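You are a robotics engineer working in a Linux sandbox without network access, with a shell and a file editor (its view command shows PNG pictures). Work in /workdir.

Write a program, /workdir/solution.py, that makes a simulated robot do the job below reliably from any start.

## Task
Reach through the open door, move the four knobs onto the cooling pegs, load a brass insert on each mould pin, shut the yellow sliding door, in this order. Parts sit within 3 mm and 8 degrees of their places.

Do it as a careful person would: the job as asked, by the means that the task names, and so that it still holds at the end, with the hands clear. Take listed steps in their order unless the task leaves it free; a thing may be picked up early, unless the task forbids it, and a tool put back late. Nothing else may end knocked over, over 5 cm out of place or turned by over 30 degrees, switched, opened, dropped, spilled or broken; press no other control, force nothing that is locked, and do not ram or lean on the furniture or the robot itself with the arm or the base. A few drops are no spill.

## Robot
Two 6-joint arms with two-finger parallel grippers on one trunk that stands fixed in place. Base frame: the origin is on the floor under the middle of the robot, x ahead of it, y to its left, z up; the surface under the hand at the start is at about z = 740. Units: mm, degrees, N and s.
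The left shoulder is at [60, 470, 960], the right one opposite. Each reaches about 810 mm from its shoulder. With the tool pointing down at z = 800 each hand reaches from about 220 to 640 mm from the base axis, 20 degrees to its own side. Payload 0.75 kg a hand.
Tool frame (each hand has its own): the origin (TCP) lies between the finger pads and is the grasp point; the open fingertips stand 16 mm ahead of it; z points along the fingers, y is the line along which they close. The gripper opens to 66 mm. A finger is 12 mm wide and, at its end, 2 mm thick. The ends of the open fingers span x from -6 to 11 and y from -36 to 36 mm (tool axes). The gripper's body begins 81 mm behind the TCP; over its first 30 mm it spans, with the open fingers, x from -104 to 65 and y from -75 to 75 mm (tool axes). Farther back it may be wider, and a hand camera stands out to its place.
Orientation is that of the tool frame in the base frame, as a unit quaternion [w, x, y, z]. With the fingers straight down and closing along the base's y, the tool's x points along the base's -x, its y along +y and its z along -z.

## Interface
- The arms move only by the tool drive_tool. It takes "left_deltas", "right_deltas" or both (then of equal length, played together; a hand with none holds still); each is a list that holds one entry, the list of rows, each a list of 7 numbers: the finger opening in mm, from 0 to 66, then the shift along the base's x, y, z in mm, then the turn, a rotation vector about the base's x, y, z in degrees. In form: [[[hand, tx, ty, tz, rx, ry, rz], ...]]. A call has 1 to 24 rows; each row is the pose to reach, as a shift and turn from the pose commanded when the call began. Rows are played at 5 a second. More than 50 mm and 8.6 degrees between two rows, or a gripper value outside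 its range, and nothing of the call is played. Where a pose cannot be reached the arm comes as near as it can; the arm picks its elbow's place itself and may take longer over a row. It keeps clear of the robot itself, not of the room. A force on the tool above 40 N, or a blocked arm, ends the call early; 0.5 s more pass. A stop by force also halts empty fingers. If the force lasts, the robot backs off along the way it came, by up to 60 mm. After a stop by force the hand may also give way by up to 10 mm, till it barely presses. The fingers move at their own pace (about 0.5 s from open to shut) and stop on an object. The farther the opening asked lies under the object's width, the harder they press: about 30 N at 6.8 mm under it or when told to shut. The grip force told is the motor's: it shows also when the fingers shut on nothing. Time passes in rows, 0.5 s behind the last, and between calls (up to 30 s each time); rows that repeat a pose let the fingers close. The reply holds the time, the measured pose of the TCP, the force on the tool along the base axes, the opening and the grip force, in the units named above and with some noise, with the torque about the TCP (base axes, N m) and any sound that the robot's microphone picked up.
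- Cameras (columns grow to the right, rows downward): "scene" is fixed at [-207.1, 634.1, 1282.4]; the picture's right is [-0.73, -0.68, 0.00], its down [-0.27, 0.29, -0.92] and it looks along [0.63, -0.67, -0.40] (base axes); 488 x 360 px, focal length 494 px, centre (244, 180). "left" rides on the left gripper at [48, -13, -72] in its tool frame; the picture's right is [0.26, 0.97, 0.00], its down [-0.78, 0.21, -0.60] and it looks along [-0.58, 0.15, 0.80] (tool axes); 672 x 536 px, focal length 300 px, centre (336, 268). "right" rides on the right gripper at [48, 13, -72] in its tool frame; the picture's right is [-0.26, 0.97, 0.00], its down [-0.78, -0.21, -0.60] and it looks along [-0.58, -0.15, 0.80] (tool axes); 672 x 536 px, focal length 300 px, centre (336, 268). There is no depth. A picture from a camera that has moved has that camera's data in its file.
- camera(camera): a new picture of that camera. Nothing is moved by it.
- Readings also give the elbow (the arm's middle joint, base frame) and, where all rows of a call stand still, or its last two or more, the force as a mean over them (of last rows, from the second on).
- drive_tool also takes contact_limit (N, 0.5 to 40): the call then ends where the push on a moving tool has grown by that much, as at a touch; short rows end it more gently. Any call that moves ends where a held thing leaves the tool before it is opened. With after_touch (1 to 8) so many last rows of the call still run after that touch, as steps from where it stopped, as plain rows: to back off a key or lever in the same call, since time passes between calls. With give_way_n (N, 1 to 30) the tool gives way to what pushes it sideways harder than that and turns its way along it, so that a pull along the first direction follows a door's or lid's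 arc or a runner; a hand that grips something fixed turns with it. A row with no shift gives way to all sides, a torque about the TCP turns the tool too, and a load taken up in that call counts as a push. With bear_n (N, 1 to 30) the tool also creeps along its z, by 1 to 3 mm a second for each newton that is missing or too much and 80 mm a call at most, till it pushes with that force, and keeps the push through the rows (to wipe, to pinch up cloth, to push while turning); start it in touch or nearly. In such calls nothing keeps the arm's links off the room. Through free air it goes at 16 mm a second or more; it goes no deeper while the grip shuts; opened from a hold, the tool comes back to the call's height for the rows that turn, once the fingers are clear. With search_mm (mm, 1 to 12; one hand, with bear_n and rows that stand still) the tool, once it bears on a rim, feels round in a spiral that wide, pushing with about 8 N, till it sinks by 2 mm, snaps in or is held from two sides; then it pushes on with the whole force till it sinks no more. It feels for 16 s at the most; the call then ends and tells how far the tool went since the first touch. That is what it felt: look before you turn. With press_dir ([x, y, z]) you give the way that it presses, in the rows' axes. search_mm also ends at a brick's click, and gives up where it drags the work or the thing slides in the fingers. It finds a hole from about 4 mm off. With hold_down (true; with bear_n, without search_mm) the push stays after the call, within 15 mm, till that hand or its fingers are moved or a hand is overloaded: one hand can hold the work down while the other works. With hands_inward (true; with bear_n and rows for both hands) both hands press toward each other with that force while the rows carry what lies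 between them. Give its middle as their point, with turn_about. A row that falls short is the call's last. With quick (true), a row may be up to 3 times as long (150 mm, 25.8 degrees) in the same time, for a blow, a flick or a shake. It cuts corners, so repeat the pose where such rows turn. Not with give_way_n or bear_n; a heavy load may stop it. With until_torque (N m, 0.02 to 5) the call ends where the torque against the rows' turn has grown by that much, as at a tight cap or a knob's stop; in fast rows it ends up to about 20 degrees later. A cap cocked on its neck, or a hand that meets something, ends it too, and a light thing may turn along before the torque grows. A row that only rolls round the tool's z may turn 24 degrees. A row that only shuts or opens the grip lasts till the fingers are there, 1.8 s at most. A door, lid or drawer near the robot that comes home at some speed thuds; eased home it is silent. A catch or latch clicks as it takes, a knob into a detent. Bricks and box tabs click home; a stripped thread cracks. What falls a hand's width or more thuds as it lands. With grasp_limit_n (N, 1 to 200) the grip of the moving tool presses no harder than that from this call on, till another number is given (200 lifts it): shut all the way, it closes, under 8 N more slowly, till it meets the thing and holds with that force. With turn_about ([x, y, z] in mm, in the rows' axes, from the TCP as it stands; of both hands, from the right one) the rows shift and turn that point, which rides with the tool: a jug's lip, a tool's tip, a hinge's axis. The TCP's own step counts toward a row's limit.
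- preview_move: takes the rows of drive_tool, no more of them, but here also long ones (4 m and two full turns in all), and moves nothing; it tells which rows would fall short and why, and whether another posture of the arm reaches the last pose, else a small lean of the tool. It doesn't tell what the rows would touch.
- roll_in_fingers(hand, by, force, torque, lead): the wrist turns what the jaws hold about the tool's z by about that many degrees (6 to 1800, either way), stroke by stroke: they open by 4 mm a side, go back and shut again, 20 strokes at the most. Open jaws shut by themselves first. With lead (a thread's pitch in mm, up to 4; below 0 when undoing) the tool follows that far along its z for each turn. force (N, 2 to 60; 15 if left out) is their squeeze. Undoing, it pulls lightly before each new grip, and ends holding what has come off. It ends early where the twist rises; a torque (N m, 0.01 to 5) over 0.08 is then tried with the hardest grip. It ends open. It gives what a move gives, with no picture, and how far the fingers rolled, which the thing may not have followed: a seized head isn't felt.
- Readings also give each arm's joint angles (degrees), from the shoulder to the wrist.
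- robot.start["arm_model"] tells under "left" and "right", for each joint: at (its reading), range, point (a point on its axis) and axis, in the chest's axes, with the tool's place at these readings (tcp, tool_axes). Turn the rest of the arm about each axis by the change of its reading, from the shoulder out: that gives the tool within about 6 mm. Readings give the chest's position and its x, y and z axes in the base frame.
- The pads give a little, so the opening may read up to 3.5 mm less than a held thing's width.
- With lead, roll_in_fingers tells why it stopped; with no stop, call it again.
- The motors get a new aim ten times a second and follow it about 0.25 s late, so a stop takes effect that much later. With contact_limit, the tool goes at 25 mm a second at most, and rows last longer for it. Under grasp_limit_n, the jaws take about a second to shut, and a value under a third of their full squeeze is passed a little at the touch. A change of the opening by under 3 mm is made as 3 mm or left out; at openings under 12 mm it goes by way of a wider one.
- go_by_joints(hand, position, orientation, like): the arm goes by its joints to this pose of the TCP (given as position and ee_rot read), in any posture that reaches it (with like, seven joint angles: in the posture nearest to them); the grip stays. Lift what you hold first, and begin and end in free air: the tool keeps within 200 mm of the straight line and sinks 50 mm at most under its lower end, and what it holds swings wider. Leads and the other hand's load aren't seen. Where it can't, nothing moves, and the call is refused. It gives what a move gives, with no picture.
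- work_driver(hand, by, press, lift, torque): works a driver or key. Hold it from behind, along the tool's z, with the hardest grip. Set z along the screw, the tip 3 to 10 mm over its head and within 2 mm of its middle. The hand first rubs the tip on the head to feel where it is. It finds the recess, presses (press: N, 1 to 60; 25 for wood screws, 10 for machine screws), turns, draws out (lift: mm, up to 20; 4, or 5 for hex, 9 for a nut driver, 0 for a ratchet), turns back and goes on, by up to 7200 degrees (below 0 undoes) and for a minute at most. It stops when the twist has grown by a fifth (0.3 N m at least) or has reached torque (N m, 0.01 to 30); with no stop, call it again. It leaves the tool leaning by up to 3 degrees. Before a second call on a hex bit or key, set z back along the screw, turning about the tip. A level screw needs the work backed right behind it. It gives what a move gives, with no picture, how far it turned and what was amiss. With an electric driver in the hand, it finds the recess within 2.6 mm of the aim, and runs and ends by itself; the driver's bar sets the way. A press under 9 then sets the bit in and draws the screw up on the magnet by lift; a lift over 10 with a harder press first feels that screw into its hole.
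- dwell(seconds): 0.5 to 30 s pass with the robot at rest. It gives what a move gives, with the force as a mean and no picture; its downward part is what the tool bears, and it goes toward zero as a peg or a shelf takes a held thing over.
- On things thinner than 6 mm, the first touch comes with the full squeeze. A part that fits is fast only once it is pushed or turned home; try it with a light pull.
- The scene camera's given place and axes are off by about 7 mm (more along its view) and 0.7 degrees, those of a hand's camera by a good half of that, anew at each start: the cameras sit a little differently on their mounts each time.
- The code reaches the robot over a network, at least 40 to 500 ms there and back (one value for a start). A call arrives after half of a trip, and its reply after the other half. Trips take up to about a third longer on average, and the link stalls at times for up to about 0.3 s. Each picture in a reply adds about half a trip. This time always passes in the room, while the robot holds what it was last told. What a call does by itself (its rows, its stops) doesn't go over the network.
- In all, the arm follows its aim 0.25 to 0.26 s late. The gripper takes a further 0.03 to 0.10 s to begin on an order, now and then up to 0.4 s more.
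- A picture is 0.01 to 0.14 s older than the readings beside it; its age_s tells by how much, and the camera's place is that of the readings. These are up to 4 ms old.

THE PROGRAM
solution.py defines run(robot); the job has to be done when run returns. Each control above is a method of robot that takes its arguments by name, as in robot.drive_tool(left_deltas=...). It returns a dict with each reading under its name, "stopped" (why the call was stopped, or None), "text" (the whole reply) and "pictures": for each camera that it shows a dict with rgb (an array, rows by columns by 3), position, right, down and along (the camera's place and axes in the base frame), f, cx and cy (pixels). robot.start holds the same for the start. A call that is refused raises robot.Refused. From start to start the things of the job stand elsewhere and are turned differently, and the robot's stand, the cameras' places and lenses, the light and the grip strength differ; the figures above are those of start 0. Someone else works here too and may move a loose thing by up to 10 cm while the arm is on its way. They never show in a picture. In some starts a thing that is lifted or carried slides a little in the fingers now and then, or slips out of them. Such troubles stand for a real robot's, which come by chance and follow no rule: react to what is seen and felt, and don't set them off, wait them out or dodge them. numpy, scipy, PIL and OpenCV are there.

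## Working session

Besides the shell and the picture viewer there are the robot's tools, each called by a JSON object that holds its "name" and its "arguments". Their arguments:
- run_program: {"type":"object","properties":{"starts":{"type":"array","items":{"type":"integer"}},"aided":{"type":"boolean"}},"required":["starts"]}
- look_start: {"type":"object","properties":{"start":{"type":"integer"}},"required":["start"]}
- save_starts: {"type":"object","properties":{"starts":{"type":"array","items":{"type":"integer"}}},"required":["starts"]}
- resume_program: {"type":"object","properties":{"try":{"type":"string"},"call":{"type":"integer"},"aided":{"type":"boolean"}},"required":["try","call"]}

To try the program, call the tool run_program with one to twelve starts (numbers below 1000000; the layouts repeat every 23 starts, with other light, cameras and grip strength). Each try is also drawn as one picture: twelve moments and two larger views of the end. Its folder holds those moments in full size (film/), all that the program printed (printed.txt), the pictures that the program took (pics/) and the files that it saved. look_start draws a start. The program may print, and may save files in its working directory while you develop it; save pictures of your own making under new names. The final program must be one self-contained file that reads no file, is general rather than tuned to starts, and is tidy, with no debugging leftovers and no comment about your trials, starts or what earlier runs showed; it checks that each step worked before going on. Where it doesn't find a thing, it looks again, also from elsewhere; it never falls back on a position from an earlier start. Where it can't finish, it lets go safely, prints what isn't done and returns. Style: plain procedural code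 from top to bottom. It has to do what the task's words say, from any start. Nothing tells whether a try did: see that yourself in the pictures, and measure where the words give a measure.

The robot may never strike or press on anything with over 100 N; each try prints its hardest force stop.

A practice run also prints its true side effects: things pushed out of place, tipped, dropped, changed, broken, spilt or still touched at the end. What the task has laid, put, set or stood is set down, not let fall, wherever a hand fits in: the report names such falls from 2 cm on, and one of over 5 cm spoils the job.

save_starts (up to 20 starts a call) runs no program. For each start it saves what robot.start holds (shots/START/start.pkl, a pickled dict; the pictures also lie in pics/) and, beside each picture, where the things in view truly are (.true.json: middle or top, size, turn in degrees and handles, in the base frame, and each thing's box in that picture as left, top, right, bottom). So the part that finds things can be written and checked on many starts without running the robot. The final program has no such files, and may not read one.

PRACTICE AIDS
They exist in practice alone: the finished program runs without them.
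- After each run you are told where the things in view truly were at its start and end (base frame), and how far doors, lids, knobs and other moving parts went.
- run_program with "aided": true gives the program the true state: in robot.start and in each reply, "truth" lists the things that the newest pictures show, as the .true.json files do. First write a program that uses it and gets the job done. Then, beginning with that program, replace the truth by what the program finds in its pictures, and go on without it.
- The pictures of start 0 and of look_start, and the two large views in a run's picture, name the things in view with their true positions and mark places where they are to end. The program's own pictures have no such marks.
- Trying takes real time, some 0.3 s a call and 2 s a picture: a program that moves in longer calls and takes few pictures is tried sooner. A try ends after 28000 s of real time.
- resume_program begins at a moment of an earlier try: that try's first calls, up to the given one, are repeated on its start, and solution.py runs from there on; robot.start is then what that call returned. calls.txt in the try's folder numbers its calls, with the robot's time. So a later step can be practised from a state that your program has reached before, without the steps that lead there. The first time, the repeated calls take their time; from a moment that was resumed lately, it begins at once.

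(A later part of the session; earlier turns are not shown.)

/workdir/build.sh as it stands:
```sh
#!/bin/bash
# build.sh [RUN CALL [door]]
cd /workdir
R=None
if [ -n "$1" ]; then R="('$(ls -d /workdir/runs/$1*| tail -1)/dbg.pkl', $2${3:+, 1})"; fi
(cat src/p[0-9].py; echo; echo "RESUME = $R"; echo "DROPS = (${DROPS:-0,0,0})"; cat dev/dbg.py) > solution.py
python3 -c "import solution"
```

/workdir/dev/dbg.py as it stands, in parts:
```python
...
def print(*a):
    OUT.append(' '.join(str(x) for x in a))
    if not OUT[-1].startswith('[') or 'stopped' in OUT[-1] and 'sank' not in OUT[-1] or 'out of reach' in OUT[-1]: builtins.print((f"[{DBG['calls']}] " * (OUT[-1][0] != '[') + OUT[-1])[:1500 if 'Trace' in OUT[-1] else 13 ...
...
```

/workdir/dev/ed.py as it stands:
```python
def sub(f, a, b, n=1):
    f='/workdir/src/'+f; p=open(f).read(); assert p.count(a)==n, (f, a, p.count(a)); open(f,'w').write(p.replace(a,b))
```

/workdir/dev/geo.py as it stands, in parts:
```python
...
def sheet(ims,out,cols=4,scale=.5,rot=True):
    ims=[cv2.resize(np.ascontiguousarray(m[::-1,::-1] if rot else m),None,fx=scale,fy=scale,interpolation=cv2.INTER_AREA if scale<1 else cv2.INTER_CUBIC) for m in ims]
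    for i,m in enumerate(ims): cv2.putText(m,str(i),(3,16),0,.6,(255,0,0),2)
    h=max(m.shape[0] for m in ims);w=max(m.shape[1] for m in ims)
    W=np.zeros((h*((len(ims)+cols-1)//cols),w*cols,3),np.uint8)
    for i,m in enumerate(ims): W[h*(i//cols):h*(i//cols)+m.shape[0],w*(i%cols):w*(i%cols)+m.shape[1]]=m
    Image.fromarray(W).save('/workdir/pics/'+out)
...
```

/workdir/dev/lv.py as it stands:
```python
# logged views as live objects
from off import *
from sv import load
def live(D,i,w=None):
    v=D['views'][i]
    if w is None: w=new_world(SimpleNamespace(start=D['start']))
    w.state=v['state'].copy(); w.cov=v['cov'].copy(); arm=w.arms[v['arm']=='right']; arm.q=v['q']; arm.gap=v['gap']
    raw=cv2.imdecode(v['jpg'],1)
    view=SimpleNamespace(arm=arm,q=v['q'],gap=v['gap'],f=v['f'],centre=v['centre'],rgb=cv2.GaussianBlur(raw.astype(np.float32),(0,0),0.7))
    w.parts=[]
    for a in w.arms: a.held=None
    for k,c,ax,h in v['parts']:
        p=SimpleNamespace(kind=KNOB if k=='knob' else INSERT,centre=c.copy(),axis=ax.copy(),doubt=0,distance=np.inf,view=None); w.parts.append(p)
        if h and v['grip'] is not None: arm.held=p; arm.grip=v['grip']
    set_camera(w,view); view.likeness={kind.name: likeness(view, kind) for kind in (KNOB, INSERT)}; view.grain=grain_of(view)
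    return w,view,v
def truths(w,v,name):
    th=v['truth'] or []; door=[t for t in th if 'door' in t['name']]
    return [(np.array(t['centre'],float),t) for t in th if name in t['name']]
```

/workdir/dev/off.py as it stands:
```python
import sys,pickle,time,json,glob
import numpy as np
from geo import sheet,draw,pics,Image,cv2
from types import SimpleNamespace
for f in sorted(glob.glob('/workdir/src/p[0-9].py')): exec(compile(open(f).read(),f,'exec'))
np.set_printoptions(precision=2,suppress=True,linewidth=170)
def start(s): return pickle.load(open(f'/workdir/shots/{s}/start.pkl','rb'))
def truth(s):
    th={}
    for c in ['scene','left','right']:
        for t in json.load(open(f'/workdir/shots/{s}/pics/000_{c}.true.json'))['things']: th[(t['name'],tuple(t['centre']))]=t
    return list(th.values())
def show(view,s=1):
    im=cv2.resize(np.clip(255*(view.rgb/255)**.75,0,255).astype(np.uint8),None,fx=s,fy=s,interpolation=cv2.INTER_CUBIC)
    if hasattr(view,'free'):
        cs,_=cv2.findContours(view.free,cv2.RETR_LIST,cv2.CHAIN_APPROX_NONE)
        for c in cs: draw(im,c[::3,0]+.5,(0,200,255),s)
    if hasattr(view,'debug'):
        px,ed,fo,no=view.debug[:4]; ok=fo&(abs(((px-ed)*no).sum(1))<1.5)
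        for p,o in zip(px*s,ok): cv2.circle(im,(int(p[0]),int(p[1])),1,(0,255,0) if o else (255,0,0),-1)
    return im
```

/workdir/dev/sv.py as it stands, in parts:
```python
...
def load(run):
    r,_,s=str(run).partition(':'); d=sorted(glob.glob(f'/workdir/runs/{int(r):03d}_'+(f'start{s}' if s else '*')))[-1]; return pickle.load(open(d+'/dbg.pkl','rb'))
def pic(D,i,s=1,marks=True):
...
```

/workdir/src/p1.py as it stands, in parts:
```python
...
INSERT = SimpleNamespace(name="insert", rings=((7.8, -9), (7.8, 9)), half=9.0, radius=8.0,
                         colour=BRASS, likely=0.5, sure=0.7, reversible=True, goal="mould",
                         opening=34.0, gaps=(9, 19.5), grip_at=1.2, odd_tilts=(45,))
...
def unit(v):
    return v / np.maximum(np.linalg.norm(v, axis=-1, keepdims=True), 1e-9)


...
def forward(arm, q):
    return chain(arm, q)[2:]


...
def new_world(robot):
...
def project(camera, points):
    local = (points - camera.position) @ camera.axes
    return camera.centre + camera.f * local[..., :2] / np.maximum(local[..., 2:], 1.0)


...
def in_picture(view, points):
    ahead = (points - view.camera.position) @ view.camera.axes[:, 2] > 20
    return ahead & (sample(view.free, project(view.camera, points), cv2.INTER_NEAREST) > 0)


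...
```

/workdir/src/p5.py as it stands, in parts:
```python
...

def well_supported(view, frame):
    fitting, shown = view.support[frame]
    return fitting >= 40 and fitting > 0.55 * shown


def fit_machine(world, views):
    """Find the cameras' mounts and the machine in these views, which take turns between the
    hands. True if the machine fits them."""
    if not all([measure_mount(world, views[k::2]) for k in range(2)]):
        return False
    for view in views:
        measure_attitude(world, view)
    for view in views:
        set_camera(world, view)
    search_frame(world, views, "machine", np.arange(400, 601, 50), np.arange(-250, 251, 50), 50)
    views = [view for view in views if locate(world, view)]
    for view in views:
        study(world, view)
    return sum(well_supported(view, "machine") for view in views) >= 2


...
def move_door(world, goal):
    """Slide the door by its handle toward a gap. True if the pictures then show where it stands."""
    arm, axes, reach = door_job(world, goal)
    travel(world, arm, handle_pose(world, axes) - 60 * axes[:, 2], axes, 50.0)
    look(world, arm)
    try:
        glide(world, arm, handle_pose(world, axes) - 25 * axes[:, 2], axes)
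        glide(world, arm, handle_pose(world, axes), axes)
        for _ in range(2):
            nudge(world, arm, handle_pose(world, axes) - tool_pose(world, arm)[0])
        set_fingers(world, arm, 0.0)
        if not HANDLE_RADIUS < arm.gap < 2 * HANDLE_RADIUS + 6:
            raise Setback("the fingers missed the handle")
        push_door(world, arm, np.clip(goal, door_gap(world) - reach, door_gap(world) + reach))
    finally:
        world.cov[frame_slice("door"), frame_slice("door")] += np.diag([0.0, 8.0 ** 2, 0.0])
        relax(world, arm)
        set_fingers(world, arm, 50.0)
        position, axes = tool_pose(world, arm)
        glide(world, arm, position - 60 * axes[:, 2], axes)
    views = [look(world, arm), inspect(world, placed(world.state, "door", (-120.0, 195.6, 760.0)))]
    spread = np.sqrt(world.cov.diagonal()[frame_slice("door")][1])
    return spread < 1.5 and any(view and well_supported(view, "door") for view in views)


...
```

View /workdir/pics/sv.png

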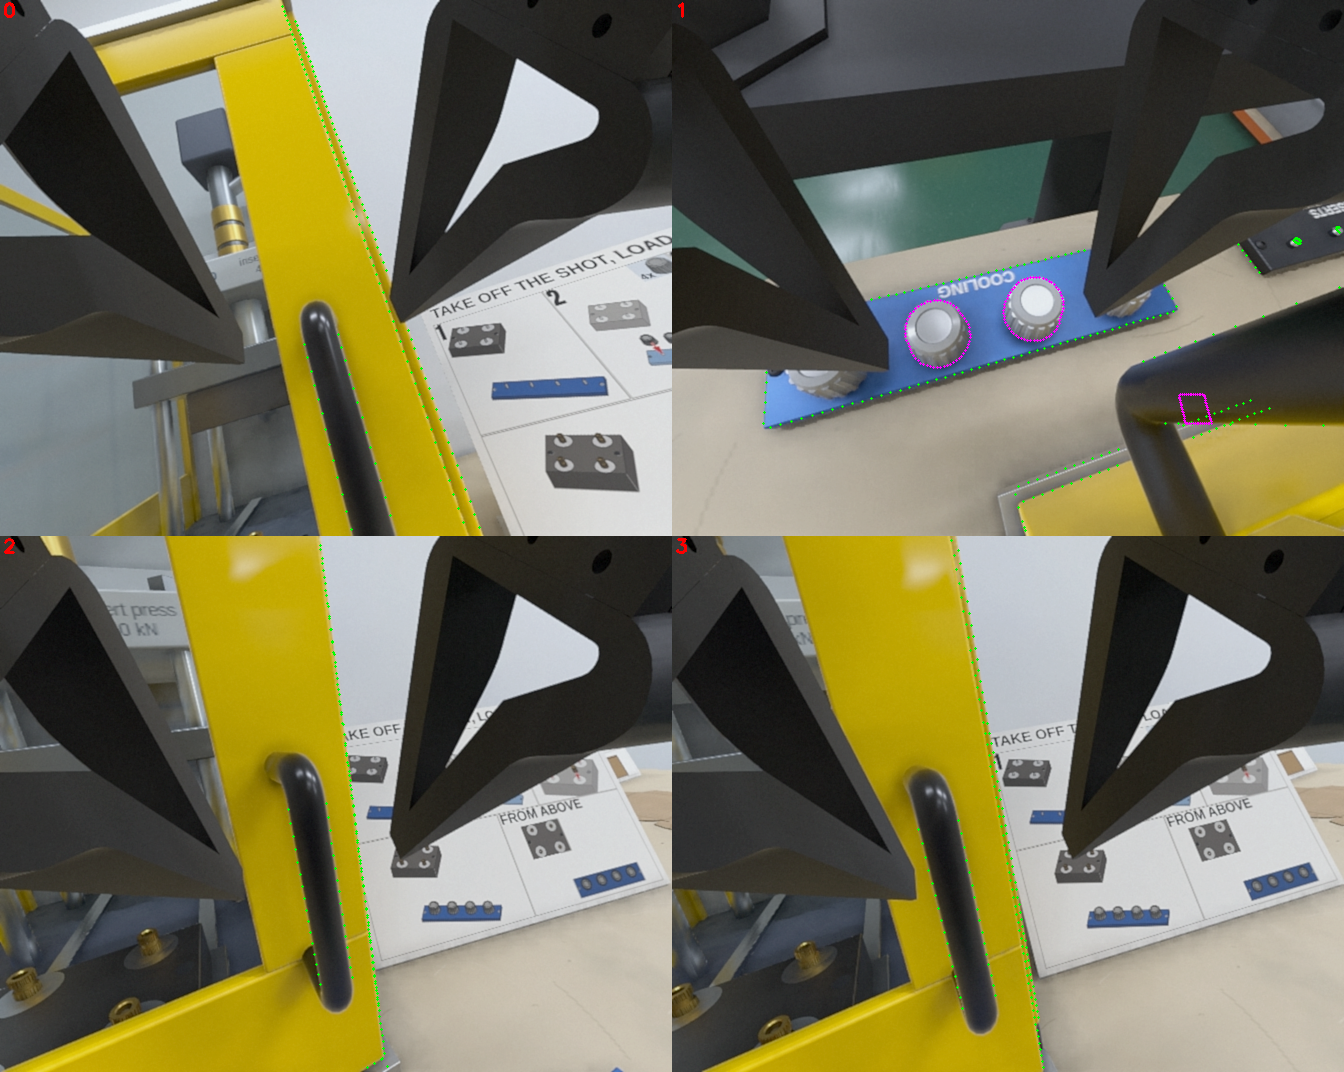

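```bash
cd /workdir/dev && for r in 22 23 25; do python3 verify.py $r | cut -c1-70; done; python3 - <<'EOF'
from lv import *
ims=[]
for run in ('27:104','27:109','29:115','29:117','29:120','29:121'):
    D=load(run); c=[]
    for i,v in enumerate(D['views']):
        w,view,v=live(D,i)
        for p in w.parts:
            if p.kind is INSERT and abs(p.axis[2])<0.3:
                d=np.linalg.norm(p.centre-view.camera.position); side=1-abs(unit(p.centre-view.camera.position)@p.axis)
                if d<170 and in_picture(view,p.centre): c.append((-side*100+d*.3,i,project(view.camera,p.centre),p.axis,[ (t['centre'],t['tilt'],t['yaw']) for t in v['truth'] if 'insert' in t['name'] and 45<t.get('tilt',0)<135]))
    for _,i,px,ax,t in sorted(c,key=lambda x:x[0])[:2]:
        raw=cv2.imdecode(D['views'][i]['jpg'],1); x,y=px.astype(int)
        ims.append(cv2.resize(raw[max(y-45,0):y+45,max(x-45,0):x+45],(360,360),interpolation=cv2.INTER_CUBIC)); print(run,i,ax,t)
sheet(ims,'sv.png',cols=4,scale=1)
EOF
```

```text
022_start7  insert 0.3/0 1.0/0 0.3/0 0.2/0 knob 0.4/0 0.4/0 0.4/0 0.4/
022_start17  insert 0.3/0 NONE 0.3/0 0.2/0 knob 0.4/0 0.4/0 0.4/0 0.4/
022_start21  insert 0.3/0 0.2/0 0.8/0 0.2/0 knob 0.4/0 0.4/0 0.4/0 0.4
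022_start28  insert 0.3/0 0.2/0 0.8/0 0.2/0 knob 0.4/0 0.4/0 0.4/0 0.4
023_start1  insert 0.8/0 1.0/0 0.8/0 0.2/0 knob 0.4/0 0.4/0 0.4/0 1.4/
023_start4  insert NONE NONE NONE NONE knob 0.4/0 0.4/0 0.4/0 NONE F [
023_start6  insert 0.8/0 0.2/0 0.3/180 1.0/0 knob 0.4/0 0.4/0 0.4/0 0.
023_start8  insert 0.8/0 0.2/0 0.8/0 1.0/0 knob 0.4/0 0.4/0 0.4/0 0.4/
023_start9  insert 0.8/0 0.2/0 0.3/0 1.0/0 knob 0.4/0 0.4/0 0.4/0 0.4/
023_start11  insert 0.8/0 1.0/0 0.8/0 1.0/0 knob 0.4/0 0.4/0 0.4/0 0.4
023_start13  insert 0.8/0 0.2/0 0.8/0 0.2/0 knob 0.4/0 0.4/0 0.4/0 0.4
023_start15  insert 0.8/0 1.0/0 0.8/0 0.2/0 knob 0.4/0 0.4/0 0.4/0 0.4
023_start16  insert 0.8/0 0.2/0 0.8/0 0.2/0 knob 0.4/0 0.4/0 0.4/0 0.4
023_start17  insert 0.3/0 0.2/0 0.8/0 0.2/0 knob 0.4/0 0.4/0 0.4/0 0.4
023_start18  insert 0.3/0 0.2/0 0.8/0 0.2/0 knob 0.4/0 0.4/0 0.4/0 0.4
023_start19  insert 0.3/0 0.2/0 0.3/0 0.2/0 knob 0.4/0 0.4/0 0.4/0 0.4
025_start23  insert 0.8/0 0.2/0 0.8/0 0.2/0 knob 0.4/0 0.4/0 0.4/0 0.4
025_start24  insert 0.3/0 1.0/0 0.8/0 0.2/178 knob 0.4/0 0.4/0 0.4/0 0
025_start25  insert 0.8/0 1.0/0 0.8/0 0.2/0 knob 0.4/0 0.4/0 0.4/0 0.4
025_start26  insert 0.3/0 1.0/0 0.3/0 0.2/0 knob 0.4/0 0.4/0 0.4/0 0.4
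025_start31  insert 0.8/0 0.2/0 0.3/0 1.0/0 knob 0.4/0 0.4/0 0.4/0 0.4
025_start32  insert NONE NONE NONE NONE knob 0.4/0 NONE NONE NONE F [(
27:104 57 [ 1.  0. -0.] [([352.0, 160.0, 747.0], 90, 90.0)]
27:104 58 [-1. -0. -0.] [([353.0, 162.0, 784.0], 90, 91.0)]
27:109 56 [ 0.1  1.  -0. ] [([303.0, -32.0, 782.0], 91, -6.0)]
27:109 55 [0.1 1.  0. ] [([301.0, -32.0, 747.0], 90, -6.0)]
29:115 69 [-1.  0.  0.] [([363.0, 147.0, 786.0], 89, -93.0)]
29:115 68 [ 1. -0.  0.] [([363.0, 145.0, 747.0], 90, -91.0)]
29:117 58 [1. 0. 0.] [([358.0, 244.0, 747.0], 90, 89.0)]
29:117 57 [1. 0. 0.] [([358.0, 244.0, 747.0], 90, 89.0)]
29:120 93 [1.  0.2 0.2] [([361.0, -13.0, 779.0], 82, 119.0)]
29:120 77 [ 1. -0.  0.] [([363.0, -13.0, 747.0], 90, -90.0)]
```

View /workdir/pics/sv.png

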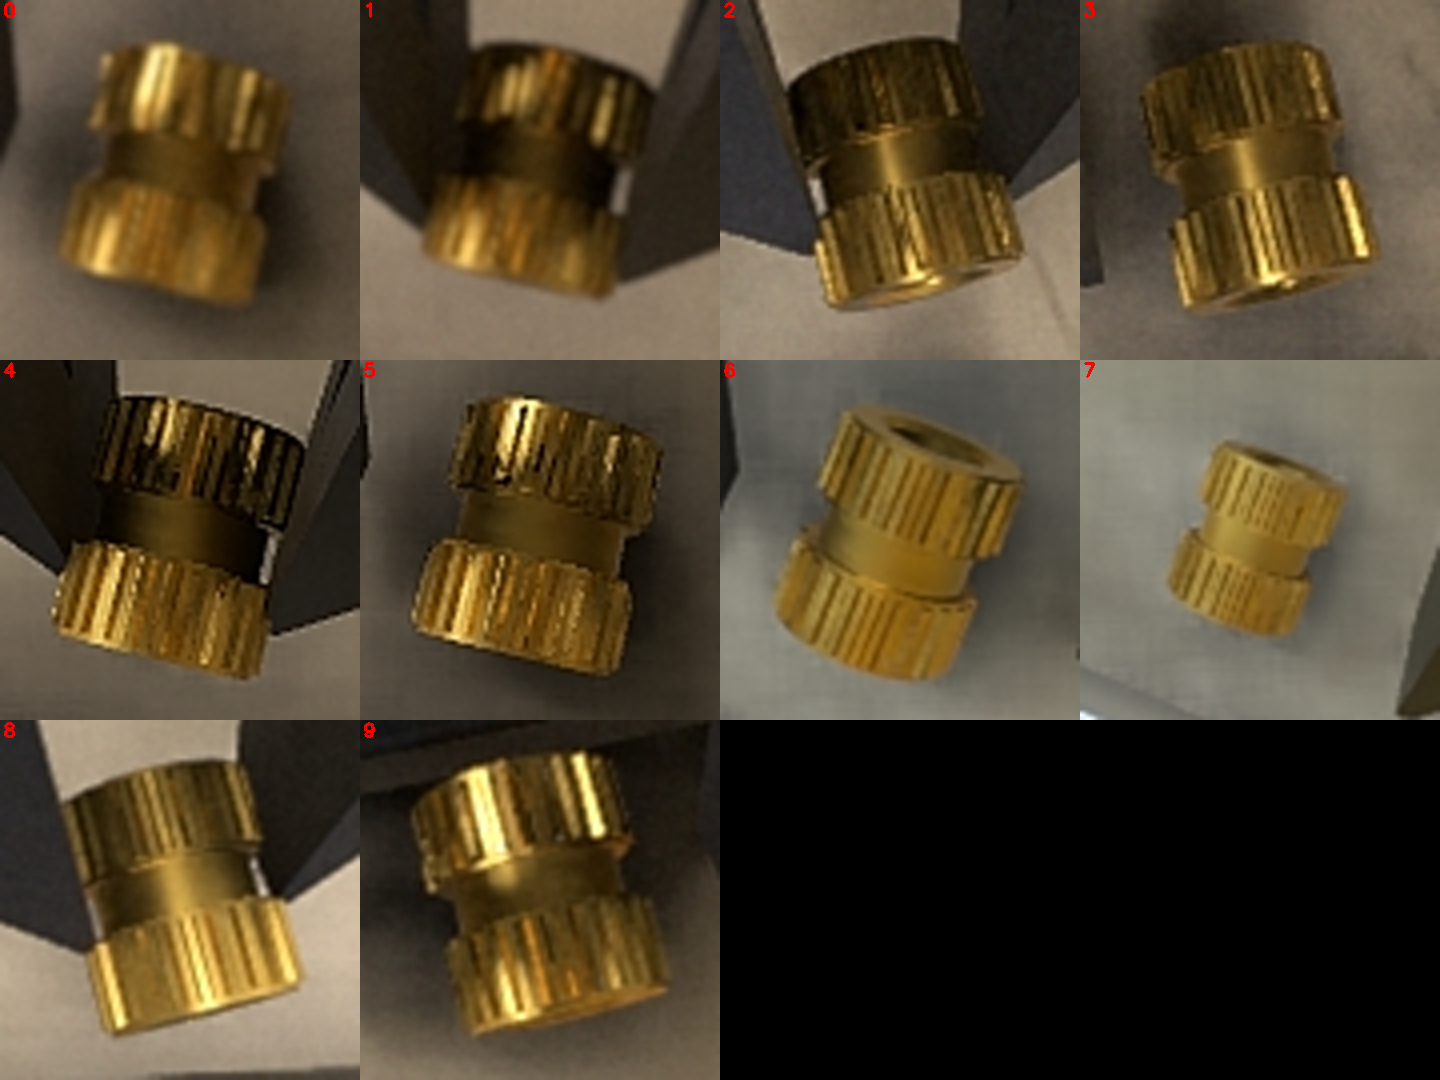

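```bash
cd /workdir/dev && python3 - <<'EOF'
from ed import sub
sub('p5.py','''def well_supported(view, frame):
    fitting, shown = view.support[frame]
    return fitting >= 40 and''','''def well_supported(view, frame, least):
    fitting, shown = view.support[frame]
    return fitting >= least and''')
sub('p5.py','well_supported(view, "machine")','well_supported(view, "machine", 40)')
sub('p5.py','well_supported(view, "door")','well_supported(view, "door", 20)')
EOF
cd .. && DROPS=1,2,1 ./build.sh && df -h /workdir | tail -1 && du -sh runs
```

```text
/dev/vda        252G  7.1G   75G   9% /
5.5G	runs
```

{"name": "run_program", "arguments": {"starts": [123,124,125,126,127,128,129,130], "aided": true}}

```text
start 123: the program ran to its end; ended at 1437 s after 488 calls; force stops 0; side effects: ip knob is still touched; picture: runs/030_start123/film.png
truly, at the start (base frame, mm): fluted knob middle [452.0, 8.0, 849.0], turned -89.0 degrees; brass insert middle [316.0, 250.0, 749.0], turned -131.0 degrees; fluted knob middle [433.0, -54.0, 849.0], turned -90.0 degrees; brass insert middle [359.0, 152.0, 749.0], turned 37.0 degrees; fluted knob middle [517.0, 33.0, 849.0], turned -90.0 degrees; brass insert middle [335.0, 55.0, 749.0], turned 81.0 degrees; fluted knob middle [517.0, -54.0, 849.0], turned -90.0 degrees; brass insert middle [355.0, 91.0, 749.0], turned 82.0 degrees; yellow sliding door middle [394.0, 373.0, 1003.0], slid to 395.0 (shut 0.0, open 395.0)
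truly, at the end (base frame, mm): fluted knob middle [282.0, -95.0, 766.0], turned -128.0 degrees; fluted knob middle [192.0, -161.0, 759.0], turned -62.0 degrees; brass insert middle [359.0, 152.0, 749.0], turned 37.0 degrees; fluted knob middle [282.0, -235.0, 766.0], turned 140.0 degrees; brass insert middle [335.0, 55.0, 749.0], turned 81.0 degrees; fluted knob middle [282.0, -305.0, 766.0], turned 177.0 degrees; brass insert middle [355.0, 91.0, 749.0], turned 82.0 degrees; yellow sliding door middle [394.0, 373.0, 1003.0], slid to 395.0 (shut 0.0, open 395.0); leaflet middle [434.0, -506.0, 873.0], turned -97.0 degrees
truly, parts that move: yellow sliding door slides from 0 (shut) to 395 (open) mm: 395 at the start, 27.4 to 395 on the way, 395 at the end
[19]    stopped in row 8 (left hand): the held thing left the tool; the commanded pose is now the measured one
[19] Setback: the knob slipped out of the fingers.
[80]    stopped in row 9 (right hand): the held thing left the tool; the commanded pose is now the measured one
[80] Setback: the knob slipped out of the fingers.
[99] practice drop in row 5 of 14
[100] Setback: the knob slipped out of the fingers.
[186]    stopped in row 5 (right hand): the held thing left the tool; the commanded pose is now the measured one
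[186] Setback: the knob slipped out of the fingers.
[233] Setback: not all knobs were found.
[275] Setback: not all knobs were found.
[346] Setback: not all knobs were found.
[392] Setback: not all knobs were found.
[447] Setback: the knob is not where it was.
[486] Setback: not all knobs were found.
[487] Giving up: not all knobs are on their pins.
[488] Not done: the knobs are not all on the cooling pegs; the inserts are not all on the mould pins; the door is not shut.
[488] real 993 cpu 446

start 124: the program ran to its end; ended at 3184 s after 1353 calls; force stops 0; side effects: ip insert on the floor; picture: runs/030_start124/film.png
truly, at the start (base frame, mm): fluted knob middle [455.0, 20.0, 849.0], turned -94.0 degrees; brass insert middle [338.0, -73.0, 749.0], turned 47.0 degrees; fluted knob middle [433.0, -53.0, 849.0], turned -90.0 degrees; brass insert middle [261.0, 317.0, 749.0], turned -81.0 degrees; fluted knob middle [517.0, 34.0, 849.0], turned -90.0 degrees; brass insert middle [375.0, -23.0, 749.0], turned -56.0 degrees; fluted knob middle [517.0, -53.0, 849.0], turned -90.0 degrees; brass insert middle [394.0, -120.0, 763.0], turned -116.0 degrees; yellow sliding door middle [394.0, 373.0, 1003.0], slid to 395.0 (shut 0.0, open 395.0)
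truly, at the end (base frame, mm): 
truly, parts that move: yellow sliding door slides from 0 (shut) to 395 (open) mm: 395 at the start, 395 to 395 on the way, 395 at the end
[191] practice drop in row 1 of 9
[192] Setback: the insert slipped out of the fingers.
[237] Setback: not all inserts were found.
[278] Setback: not all inserts were found.
[292] practice drop in row 3 of 8
[293] Setback: the insert slipped out of the fingers.
[342] Setback: not all inserts were found.
[347] Setback: the insert lies otherwise than it seemed.
[527] Setback: not all inserts were found.
[555] Setback: the insert lies otherwise than it seemed.
[1352] Giving up: not all inserts are on their pins.
[1353] Not done: the inserts are not all on the mould pins; the door is not shut.
[1353] real 1153 cpu 156

start 125: the program ran to its end; ended at 1559 s after 623 calls; force stops 0; side effects: none; picture: runs/030_start125/film.png
truly, at the start (base frame, mm): fluted knob middle [433.0, -16.0, 849.0], turned -90.0 degrees; fluted knob middle [433.0, -103.0, 849.0], turned -90.0 degrees; fluted knob middle [517.0, -16.0, 849.0], turned -90.0 degrees; brass insert middle [341.0, -119.0, 749.0], turned -131.0 degrees; fluted knob middle [495.0, -78.0, 849.0], turned -97.0 degrees; brass insert middle [281.0, -63.0, 749.0], turned -117.0 degrees; yellow sliding door middle [394.0, 323.0, 1003.0], slid to 395.0 (shut 0.0, open 395.0)
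truly, at the end (base frame, mm): fluted knob middle [282.0, -285.0, 766.0], turned 141.0 degrees; fluted knob middle [282.0, -215.0, 766.0], turned -59.0 degrees; brass insert middle [416.0, 207.0, 749.0], turned -133.0 degrees; fluted knob middle [282.0, -355.0, 766.0], turned 180.0 degrees; fluted knob middle [282.0, -145.0, 766.0], turned -179.0 degrees; yellow sliding door middle [394.0, -44.0, 1003.0], slid to 27.3 (shut 0.0, open 395.0); leaflet middle [542.0, -523.0, 873.0], turned -76.0 degrees
truly, parts that move: yellow sliding door slides from 0 (shut) to 395 (open) mm: 395 at the start, 27.3 to 395 on the way, 27.3 at the end
[56] Setback: not all inserts were found.
[178] practice drop in row 7 of 13
[179] Setback: the knob slipped out of the fingers.
[219] Setback: not all inserts were found.
[315] practice drop in row 10 of 17
[316] Setback: the insert slipped out of the fingers.
[356] Setback: not all inserts were found.
[373] practice drop in row 3 of 8
[374] Setback: the insert slipped out of the fingers.
[418] Setback: not all inserts were found.
[487] Setback: the insert is not where it was.
[497] Setback: the insert is not where it was.
[506] Setback: the insert is not where it was.
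[550] Setback: the insert is not where it was.
[555] Setback: the insert lies otherwise than it seemed.
[567] Setback: the insert is not where it was.
[578] Setback: the insert is not where it was.
[588] Setback: the insert is not where it was.
[599] Setback: the insert is not where it was.
[611] Setback: the insert is not where it was.
[621] Setback: the insert is not where it was.
[622] Giving up: not all inserts are on their pins.
[623] Not done: the inserts are not all on the mould pins; the door is not shut.
[623] real 774 cpu 239

start 126: the program ran to its end; ended at 1752 s after 772 calls; force stops 0; side effects: ip insert on the floor; picture: runs/030_start126/film.png
truly, at the start (base frame, mm): fluted knob middle [433.0, 133.0, 849.0], turned -90.0 degrees; brass insert middle [340.0, 396.0, 749.0], turned 155.0 degrees; fluted knob middle [449.0, 67.0, 849.0], turned -84.0 degrees; brass insert middle [324.0, 37.0, 749.0], turned -91.0 degrees; fluted knob middle [517.0, 133.0, 849.0], turned -90.0 degrees; brass insert middle [366.0, 243.0, 749.0], turned 150.0 degrees; fluted knob middle [517.0, 46.0, 849.0], turned -90.0 degrees; brass insert middle [261.0, 417.0, 749.0], turned -17.0 degrees; yellow sliding door middle [394.0, 473.0, 1003.0], slid to 395.0 (shut 0.0, open 395.0)
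truly, at the end (base frame, mm): fluted knob middle [282.0, 5.0, 766.0], turned -109.0 degrees; fluted knob middle [282.0, -135.0, 766.0], turned -125.0 degrees; fluted knob middle [282.0, -65.0, 766.0], turned -119.0 degrees; brass insert middle [517.0, 134.0, 844.0], turned 164.0 degrees; fluted knob middle [282.0, -205.0, 766.0], turned -24.0 degrees; yellow sliding door middle [394.0, 107.0, 1003.0], slid to 28.4 (shut 0.0, open 395.0); leaflet middle [540.0, -381.0, 873.0], turned -83.0 degrees; sample cap middle [335.0, -690.0, 753.0], turned -90.0 degrees
truly, parts that move: yellow sliding door slides from 0 (shut) to 395 (open) mm: 395 at the start, 28.4 to 395 on the way, 28.4 at the end
[95] practice drop in row 7 of 12
[96] Setback: the knob slipped out of the fingers.
[107] Setback: the knob is not where it was.
[163] Setback: the knob has turned in the fingers.
[296] practice drop in row 1 of 7
[297] Setback: the insert slipped out of the fingers.
[317] practice drop in row 2 of 11
[318] Setback: the insert slipped out of the fingers.
[390] Setback: the insert is not where it was.
[424] Setback: not all inserts were found.
[544] Setback: not all inserts were found.
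[608] Setback: not all inserts were found.
[657] Setback: not all inserts were found.
[722] Setback: not all inserts were found.
[768] Setback: not all inserts were found.
[770] Giving up: not all inserts are on their pins.
[772] Not done: the inserts are not all on the mould pins; the door is not shut.
[772] real 737 cpu 136

start 127: the program ran to its end; ended at 1389 s after 840 calls; force stops 0; side effects: none; picture: runs/030_start127/film.png
truly, at the start (base frame, mm): fluted knob middle [433.0, 33.0, 849.0], turned -90.0 degrees; brass insert middle [350.0, 40.0, 749.0], turned -42.0 degrees; fluted knob middle [433.0, -54.0, 849.0], turned -90.0 degrees; brass insert middle [352.0, 160.0, 747.0], turned 90.0 degrees; fluted knob middle [493.0, 13.0, 849.0], turned -86.0 degrees; brass insert middle [287.0, -34.0, 749.0], turned -139.0 degrees; fluted knob middle [517.0, -54.0, 849.0], turned -90.0 degrees; brass insert middle [322.0, 100.0, 749.0], turned -77.0 degrees; yellow sliding door middle [394.0, 373.0, 1003.0], slid to 395.0 (shut 0.0, open 395.0); leaflet middle [488.0, -478.0, 873.0], turned -88.0 degrees
truly, at the end (base frame, mm): 
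truly, parts that move: yellow sliding door slides from 0 (shut) to 395 (open) mm: 395 at the start, 395 to 395 on the way, 395 at the end
[68]    stopped in row 8 (right hand): the held thing left the tool; the commanded pose is now the measured one
[68] Setback: the knob slipped out of the fingers.
[156] practice drop in row 7 of 15
[157] Setback: the knob slipped out of the fingers.
[341] practice drop in row 1 of 13
[342] Setback: the insert slipped out of the fingers.
[381] practice drop in row 10 of 19
[382] Setback: the insert slipped out of the fingers.
[406] Setback: the insert has turned in the fingers.
[442] Setback: the insert does not go down.
[473] Setback: the insert does not go down.
[506] Setback: the insert does not go down.
[539] Setback: the insert does not go down.
[572] Setback: the insert does not go down.
[608] Setback: the insert does not go down.
[643] Setback: the insert does not go down.
[678] Setback: the insert does not go down.
[713] Setback: the insert does not go down.
[745] Setback: the insert does not go down.
[779] Setback: the insert does not go down.
[813] Setback: the insert does not go down.
[815] Giving up: not all inserts are on their pins.
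[840] Not done: the inserts are not all on the mould pins; the door is not shut.
[840] real 686 cpu 94

start 128: the program ran to its end; ended at 1144 s after 630 calls; force stops 0; side effects: none; picture: runs/030_start128/film.png
truly, at the start (base frame, mm): fluted knob middle [433.0, 34.0, 849.0], turned -90.0 degrees; brass insert middle [351.0, 301.0, 749.0], turned 162.0 degrees; fluted knob middle [459.0, -34.0, 849.0], turned -89.0 degrees; brass insert middle [277.0, 24.0, 749.0], turned -177.0 degrees; fluted knob middle [517.0, 34.0, 849.0], turned -90.0 degrees; brass insert middle [280.0, 304.0, 749.0], turned 149.0 degrees; fluted knob middle [517.0, -53.0, 849.0], turned -90.0 degrees; brass insert middle [321.0, 117.0, 749.0], turned 16.0 degrees; yellow sliding door middle [394.0, 373.0, 1003.0], slid to 395.0 (shut 0.0, open 395.0)
truly, at the end (base frame, mm): fluted knob middle [282.0, -95.0, 766.0], turned -110.0 degrees; brass insert middle [517.0, -53.0, 844.0], turned 104.0 degrees; fluted knob middle [282.0, -235.0, 766.0], turned -159.0 degrees; fluted knob middle [282.0, -165.0, 766.0], turned -141.0 degrees; fluted knob middle [282.0, -305.0, 766.0], turned 140.0 degrees; yellow sliding door middle [394.0, -22.0, 1003.0], slid to -0.0 (shut 0.0, open 395.0); leaflet middle [420.0, -505.0, 873.0], turned -106.0 degrees
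truly, parts that move: yellow sliding door slides from 0 (shut) to 395 (open) mm: 395 at the start, 0 to 395 on the way, -0 at the end
[92] practice drop in row 3 of 13
[93] Setback: the knob slipped out of the fingers.
[139] Setback: no knob can be reached.
[169] Setback: the knob has turned in the fingers.
[196]    right hand out of reach: row 3 (row 3: the arm would meet the robot's body; short by 0.0 mm and 0.0 degrees) | the right 
[220] Setback: the knob does not go down.
[242]    right hand out of reach: row 3 (row 3: the arm would meet the robot's body; short by 0.0 mm and 0.0 degrees) | the right 
[482] practice drop in row 1 of 9
[483] Setback: the insert slipped out of the fingers.
[501] practice drop in row 3 of 11
[502] Setback: the insert slipped out of the fingers.
[630] Done.
[630] real 554 cpu 88

start 129: the program ran to its end; ended at 790 s after 422 calls; force stops 0; side effects: none; picture: runs/030_start129/film.png
truly, at the start (base frame, mm): fluted knob middle [433.0, 84.0, 849.0], turned -90.0 degrees; brass insert middle [361.0, 145.0, 749.0], turned -174.0 degrees; fluted knob middle [433.0, -3.0, 849.0], turned -90.0 degrees; brass insert middle [368.0, 347.0, 749.0], turned -179.0 degrees; fluted knob middle [493.0, 74.0, 849.0], turned -96.0 degrees; brass insert middle [272.0, 79.0, 749.0], turned -38.0 degrees; fluted knob middle [517.0, -3.0, 849.0], turned -90.0 degrees; brass insert middle [331.0, 24.0, 749.0], turned 134.0 degrees; yellow sliding door middle [394.0, 423.0, 1003.0], slid to 395.0 (shut 0.0, open 395.0); leaflet middle [510.0, -425.0, 873.0], turned -87.0 degrees
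truly, at the end (base frame, mm): fluted knob middle [282.0, -45.0, 766.0], turned -120.0 degrees; fluted knob middle [282.0, -185.0, 766.0], turned -159.0 degrees; brass insert middle [517.0, -3.0, 844.0], turned 122.0 degrees; fluted knob middle [282.0, -115.0, 766.0], turned -146.0 degrees; brass insert middle [517.0, 84.0, 844.0], turned 81.0 degrees; fluted knob middle [282.0, -255.0, 766.0], turned -164.0 degrees; brass insert middle [433.0, -4.0, 844.0], turned -65.0 degrees; yellow sliding door middle [394.0, 28.0, 1003.0], slid to -0.0 (shut 0.0, open 395.0); leaflet middle [510.0, -425.0, 873.0], turned -87.0 degrees; sample cap middle [335.0, -740.0, 753.0], turned -90.0 degrees
truly, parts that move: yellow sliding door slides from 0 (shut) to 395 (open) mm: 395 at the start, -0 to 395 on the way, -0 at the end
[217] practice drop in row 2 of 9
[218] Setback: the insert slipped out of the fingers.
[246] practice drop in row 3 of 13
[247] Setback: the insert slipped out of the fingers.
[422] Done.
[422] real 379 cpu 60

start 130: the program ran to its end; ended at 741 s after 437 calls; force stops 0; side effects: none; picture: runs/030_start130/film.png
truly, at the start (base frame, mm): fluted knob middle [455.0, 9.0, 849.0], turned -86.0 degrees; brass insert middle [325.0, 82.0, 749.0], turned 24.0 degrees; fluted knob middle [433.0, -53.0, 849.0], turned -90.0 degrees; brass insert middle [396.0, 2.0, 763.0], turned 56.0 degrees; fluted knob middle [517.0, 34.0, 849.0], turned -90.0 degrees; brass insert middle [320.0, 296.0, 749.0], turned -127.0 degrees; fluted knob middle [517.0, -53.0, 849.0], turned -90.0 degrees; brass insert middle [349.0, -78.0, 749.0], turned 84.0 degrees; yellow sliding door middle [394.0, 373.0, 1003.0], slid to 395.0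 (shut 0.0, open 395.0)
truly, at the end (base frame, mm): fluted knob middle [282.0, -95.0, 766.0], turned -106.0 degrees; fluted knob middle [282.0, -164.0, 766.0], turned 140.0 degrees; brass insert middle [517.0, -53.0, 844.0], turned -57.0 degrees; fluted knob middle [282.0, -235.0, 766.0], turned 139.0 degrees; brass insert middle [517.0, 34.0, 844.0], turned 174.0 degrees; fluted knob middle [282.0, -304.0, 766.0], turned -159.0 degrees; yellow sliding door middle [394.0, -22.0, 1003.0], slid to -0.0 (shut 0.0, open 395.0); leaflet middle [493.0, -462.0, 873.0], turned -82.0 degrees
truly, parts that move: yellow sliding door slides from 0 (shut) to 395 (open) mm: 395 at the start, -0 to 395 on the way, -0 at the end
[57] practice drop in row 9 of 17
[58] Setback: the knob slipped out of the fingers.
[317] practice drop in row 2 of 9
[318] Setback: the insert slipped out of the fingers.
[437] Done.
[437] real 373 cpu 66
```

```bash
cd /workdir/dev && cat > t70.py <<'EOF'
# real slips: when, and where the hand was
from lv import *
for d in sorted(glob.glob('/workdir/runs/02[0-9]_*')+glob.glob('/workdir/runs/03[0-9]_*')):
    try: D=pickle.load(open(d+'/dbg.pkl','rb'))
    except Exception: continue
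    S=D['steps']; w=new_world(SimpleNamespace(start=D['start']))
    for k,s in enumerate(S):
        if s[7] and 'left the tool' in str(s[7]):
            j=max(i for i in range(k) if S[i][5]<47 and abs(S[i-1][5]-S[i][5])>3.5)
            arm=w.arms[s[1]=='right']; p0=forward(arm,S[j][3])[0]; p=forward(arm,s[3])[0]
            print(d.split('/')[-1],s[0],'calls since grip',k-j,'gap',S[j][5],'moved',(p-p0).round(),'t %.1f'%(s[8]-S[j][8]),'at',p0.round())
EOF
python3 t70.py; awk -F'[][]' '$2>=165 && $2<=200' ../runs/030_start123/log.txt | cut -c1-190
```

```text
023_start4 100 calls since grip 2 gap 40.8 moved [-63. -69.  47.] t 6.4 at [513. -74. 859.]
025_start23 261 calls since grip 1 gap 40.9 moved [ 0. -1. 36.] t 2.7 at [340. -15. 761.]
025_start24 172 calls since grip 5 gap 41.3 moved [ -74. -279.   36.] t 15.7 at [353.  73. 762.]
025_start31 224 calls since grip 3 gap 40.0 moved [ 35. -11.  23.] t 9.0 at [309.  -9. 776.]
025_start31 307 calls since grip 2 gap 39.6 moved [-24. -45.  79.] t 5.2 at [344. -49. 762.]
027_start100 25 calls since grip 1 gap 39.8 moved [-2. -1. 35.] t 2.6 at [451.   4. 860.]
027_start106 109 calls since grip 1 gap 40.2 moved [ 1. -1. 37.] t 2.8 at [436.  -5. 852.]
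029_start112 90 calls since grip 3 gap 41.6 moved [-181. -265.  -41.] t 10.5 at [510. -72. 859.]
029_start115 122 calls since grip 2 gap 41.2 moved [-72. -16.  70.] t 7.1 at [515. -53. 858.]
029_start118 66 calls since grip 1 gap 40.4 moved [-2. -0. 32.] t 2.4 at [443. -77. 858.]
029_start120 332 calls since grip 1 gap 14.2 moved [-0. -2. 25.] t 2.5 at [352.  -9. 757.]
029_start121 22 calls since grip 1 gap 41.2 moved [ 0. -1. 35.] t 2.8 at [456.  11. 856.]
030_start123 19 calls since grip 1 gap 40.0 moved [-2.  0. 36.] t 2.8 at [451.   4. 860.]
030_start123 80 calls since grip 3 gap 40.2 moved [-151. -183.  -38.] t 10.2 at [431. -44. 857.]
030_start123 186 calls since grip 1 gap 39.4 moved [ 3. -5. 20.] t 1.9 at [ 260. -149.  791.]
030_start127 68 calls since grip 1 gap 40.2 moved [ 0. -1. 33.] t 2.7 at [436. -56. 853.]
[169] lower [-1.1  0.1 -0.8] [-0.8  1.7 -0.5] [ 0.3 -3.1  6.6]
[171] view 36 right 0/0 0/0 10/11 0/0 0/0 K4 I4 held [ 2.4 -0.5  9. ] -33.2 -0.9 score 1.02 shown 0.75 ERR [-1.6 -0.1  1.1] tilt 1 1
[174] view 37 right 0/0 0/0 44/47 0/0 0/0 K4 I4
[174] job 30.1 right knob [ 257.  -162.7  773.4] [ 0.6 -0.2 -0.8] None [ 0.   0.1 -1. ]
[174] grip 58.0 [-1.7  0.5  3.9]
[178] view 38 right 64/136 54/78 57/64 92/113 79/79 K4 I4
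[178] grip 58.0 [-1.7  0.5  3.9]
[182] at grip [ 0.3 -0.6 -1.1] [-2.3 -3.   0.9]
[183] view 39 right 66/126 20/23 46/49 80/101 58/58 K4 I4
[184] at grip [-0.3 -0.5 -1.2] [-1.8 -2.2  1.6]
[185] gap 39.4
[186]    stopped in row 5 (right hand): the held thing left the tool; the commanded pose is now the measured one
[188] search ['knob']
[191] view 40 right 210/302 194/232 78/78 25/25 122/122 K3 I4
[193] view 41 right 93/160 12/20 76/78 103/116 111/111 K3 I4
[196] view 42 right 30/47 0/0 58/59 0/0 0/0 K3 I4
[200] view 43 right 120/192 62/67 8/8 85/133 171/171 K3 I4
```

View /workdir/runs/030_start123/film.png

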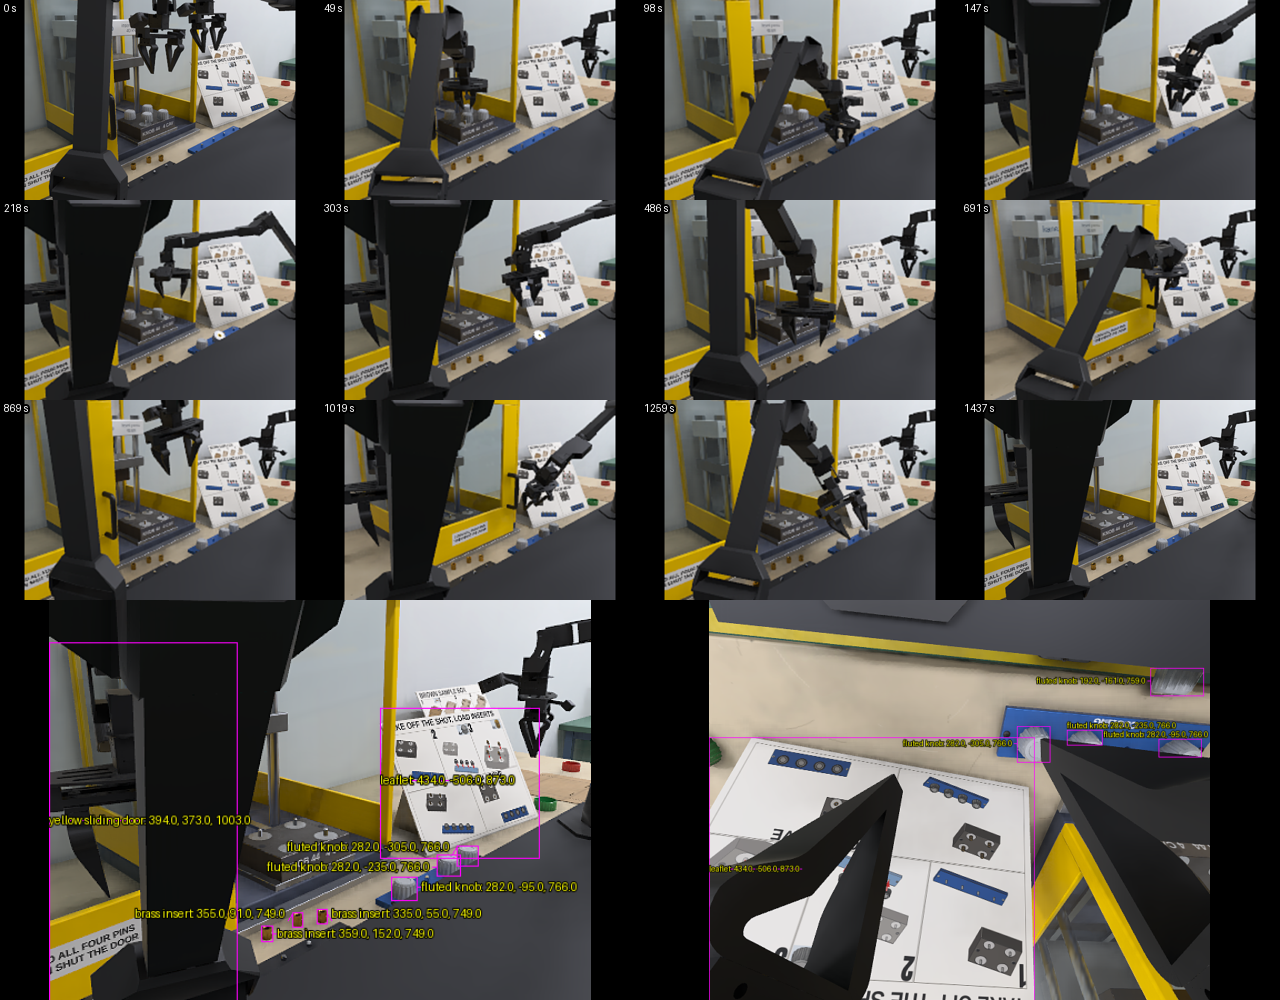

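```bash
cd /workdir/dev && awk -F'[][]' '$2>=378 && $2<=445' ../runs/030_start127/log.txt | cut -c1-200; python3 - <<'EOF'
from lv import *
D=load('30:127')
for i,v in enumerate(D['views']):
    if 380<v['call']<425: print(i,v['call'],[(t['centre'],t['tilt']) for t in v['truth'] if 'insert' in t['name']])
EOF
```

```text
[378] at grip [ 0.1 -0.  -0.9] [-1.8  3.6  1.2]
[379] gap 13.8
[381] view 82 left 41/45 2/2 2/2 19/19 23/24 K4 I4 held [ 3.3  0.5 14. ] -66.1 0.1 score 0.70 shown 1.00 ERR [-1.7 -0.2 -0.3] tilt 90 90
[381] put ('mould', (-42.2, 43.6, 835.0)) 0.0 [ 0.9  0.  -0.4]
[384] search ['insert']
[387] view 83 left 64/67 27/40 113/113 74/74 0/0 K4 I3
[390] view 84 left 205/225 10/10 0/0 84/87 46/46 K4 I4
[390] job 20.4 left insert [365.3 124.1 747.8] [ 0.2  1.  -0. ] ('machine', (-205, 10.0, 740.0)) [ 0.3  0.7 -0.6]
[390] grip 34.0 [-1.3 -1.2  1.5]
[392] view 85 left 61/102 2/2 0/0 58/94 139/158 K4 I4
[392] grip 34.0 [-2.3 -1.2  1.5]
[396] at grip [-1.1  0.2 -0.5] [-0.8  2.9  2.1]
[397] view 86 left 117/178 0/0 0/0 24/35 145/162 K4 I4
[400] at grip [ 0.8 -0.3  0.4] [-3.4  7.4  2.8]
[401] gap 14.1
[403] view 87 left 32/37 3/6 0/0 55/94 25/45 K4 I4 held [ 4.3  0.3 12.6] 25.0 0.0 score 0.48 shown 1.00 ERR [-0.6 -2.  -1. ] tilt 76 89
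[403] put ('machine', (-205, 10.0, 740.0)) 0.0 [-0.3 -0.3 -0.9]
[406] view 88 left 10/13 0/0 27/27 3/3 0/0 K4 I4 held [3.9 0.4 9.8] 37.7 0.0 score 1.11 shown 1.00 ERR [-0.4 -1.7  3. ] tilt 13 164
[407] put ('machine', (-205, 10.0, 740.0)) 0.0 [-0.4 -0.5 -0.8]
[410] view 89 left 3/4 0/0 33/33 6/6 0/0 K4 I4 held [4.2 0.3 9.5] 39.7 -0.2 score 0.32 shown 1.00 ERR [-0.2 -1.6  3.8] tilt 2 177
[412] view 90 left 0/0 0/0 23/23 3/3 0/0 K4 I4 held [ 6.5 -0.3  5.8] 36.8 -0.1 score 0.70 shown 1.00 ERR [ 0.6 -0.5  7.6] tilt 3 178
[418] lower [-1.7  1.8 -7.9] [-0.1 -1.2  0.5] [-3.9  5.7 10.6]
[420] view 91 left 0/0 0/0 21/21 3/3 0/0 K4 I4 held [ 6.5 -0.5  4.7] 40.6 -0.2 score 0.70 shown 1.00 ERR [ 0.9 -0.7  8.7] tilt 1 179
[423] view 92 left 0/0 0/0 19/19 3/3 0/0 K4 I4 held [ 7.6 -0.8  2.6] 39.8 -0.3 score 0.87 shown 1.00 ERR [ 1.3  0.1 11.5] tilt 1 179
[424] lower [ -1.6  -0.5 -11.2] [0. 0. 0.] [-3.2  4.9  4.3]
[426] view 93 left 0/1 0/0 20/20 4/4 0/0 K4 I4 held [ 7.7 -0.8  2.5] 39.6 -0.5 score 0.88 shown 1.00 ERR [ 1.9 -0.  11.2] tilt 1 179
[429] view 94 left 0/0 0/0 19/19 2/2 0/0 K4 I4 held [ 7.8 -0.8  2.5] 39.2 -0.6 score 0.86 shown 1.00 ERR [ 1.2 -0.8 10.9] tilt 0 178
[432] lower [ -4.8   2.7 -11.6] [ 0.1  0.4 -0.3] [-3.8  6.1  6.4]
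[434] view 95 left 0/0 0/0 21/21 2/2 0/0 K4 I4 held [ 8.  -0.9  2.3] 38.3 -0.7 score 0.91 shown 1.00 ERR [ 2.1 -0.3 12.2] tilt 1 178
[437] view 96 left 0/0 0/0 21/21 4/4 0/0 K4 I4 held [ 8.  -0.9  2.4] 37.9 -0.8 score 0.82 shown 1.00 ERR [ 1.1 -1.  11.9] tilt 0 177
[439] lower [ -2.2   2.3 -12. ] [-0.2  0.5 -2.4] [-3.4  5.1  5.2]
[441] view 97 left 0/0 0/0 21/21 3/3 0/0 K4 I4 held [ 7.9 -0.9  2.5] 38.0 -0.7 score 0.84 shown 1.00 ERR [ 0.8 -0.3 12. ] tilt 1 177
[444] put ('machine', (-205, 10.0, 740.0)) 0.0 [-0.3 -0.5 -0.8]
82 381 [([517.0, -54.0, 844.0], 0), ([353.0, 162.0, 784.0], 90), ([433.0, -53.0, 844.0], 0), ([359.0, 120.0, 747.0], 90)]
83 387 [([517.0, -54.0, 844.0], 0), ([441.0, 164.0, 785.0], 90), ([433.0, -53.0, 844.0], 0), ([359.0, 120.0, 747.0], 90)]
84 390 [([517.0, -54.0, 844.0], 0), ([441.0, 164.0, 785.0], 90), ([433.0, -53.0, 844.0], 0), ([359.0, 120.0, 747.0], 90)]
85 392 [([517.0, -54.0, 844.0], 0), ([441.0, 164.0, 785.0], 90), ([433.0, -53.0, 844.0], 0), ([359.0, 120.0, 747.0], 90)]
86 397 [([517.0, -54.0, 844.0], 0), ([441.0, 164.0, 785.0], 90), ([433.0, -53.0, 844.0], 0), ([359.0, 120.0, 747.0], 90)]
87 403 [([517.0, -54.0, 844.0], 0), ([441.0, 164.0, 785.0], 90), ([433.0, -53.0, 844.0], 0), ([357.0, 122.0, 783.0], 89)]
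88 406 [([517.0, -54.0, 844.0], 0), ([441.0, 164.0, 785.0], 90), ([433.0, -53.0, 844.0], 0), ([273.0, 1.0, 791.0], 164)]
89 410 [([517.0, -54.0, 844.0], 0), ([441.0, 164.0, 785.0], 90), ([433.0, -53.0, 844.0], 0), ([271.0, 1.0, 791.0], 177)]
90 412 [([517.0, -54.0, 844.0], 0), ([441.0, 164.0, 785.0], 90), ([433.0, -53.0, 844.0], 0), ([271.0, -1.0, 759.0], 178)]
91 420 [([517.0, -54.0, 844.0], 0), ([441.0, 164.0, 785.0], 90), ([433.0, -53.0, 844.0], 0), ([273.0, -2.0, 749.0], 179)]
92 423 [([517.0, -54.0, 844.0], 0), ([441.0, 164.0, 785.0], 90), ([433.0, -53.0, 844.0], 0), ([271.0, 1.0, 749.0], 179)]
```

```bash
cd /workdir/dev && python3 - <<'EOF'
from lv import *
from sv import pic
D=load('30:127'); ims=[]
for i in (87,88,89,90,91,92):
    w,view,v=live(D,i); p=project(view.camera,view.arm.held.centre); x,y=(p*3).astype(int)
    for m in (False,True): ims.append(pic(D,i,3,m)[max(y-170,0):y+170,x-170:x+170])
sheet(ims,'sv.png',cols=4,scale=1)
EOF
```

```text
(no output)
```

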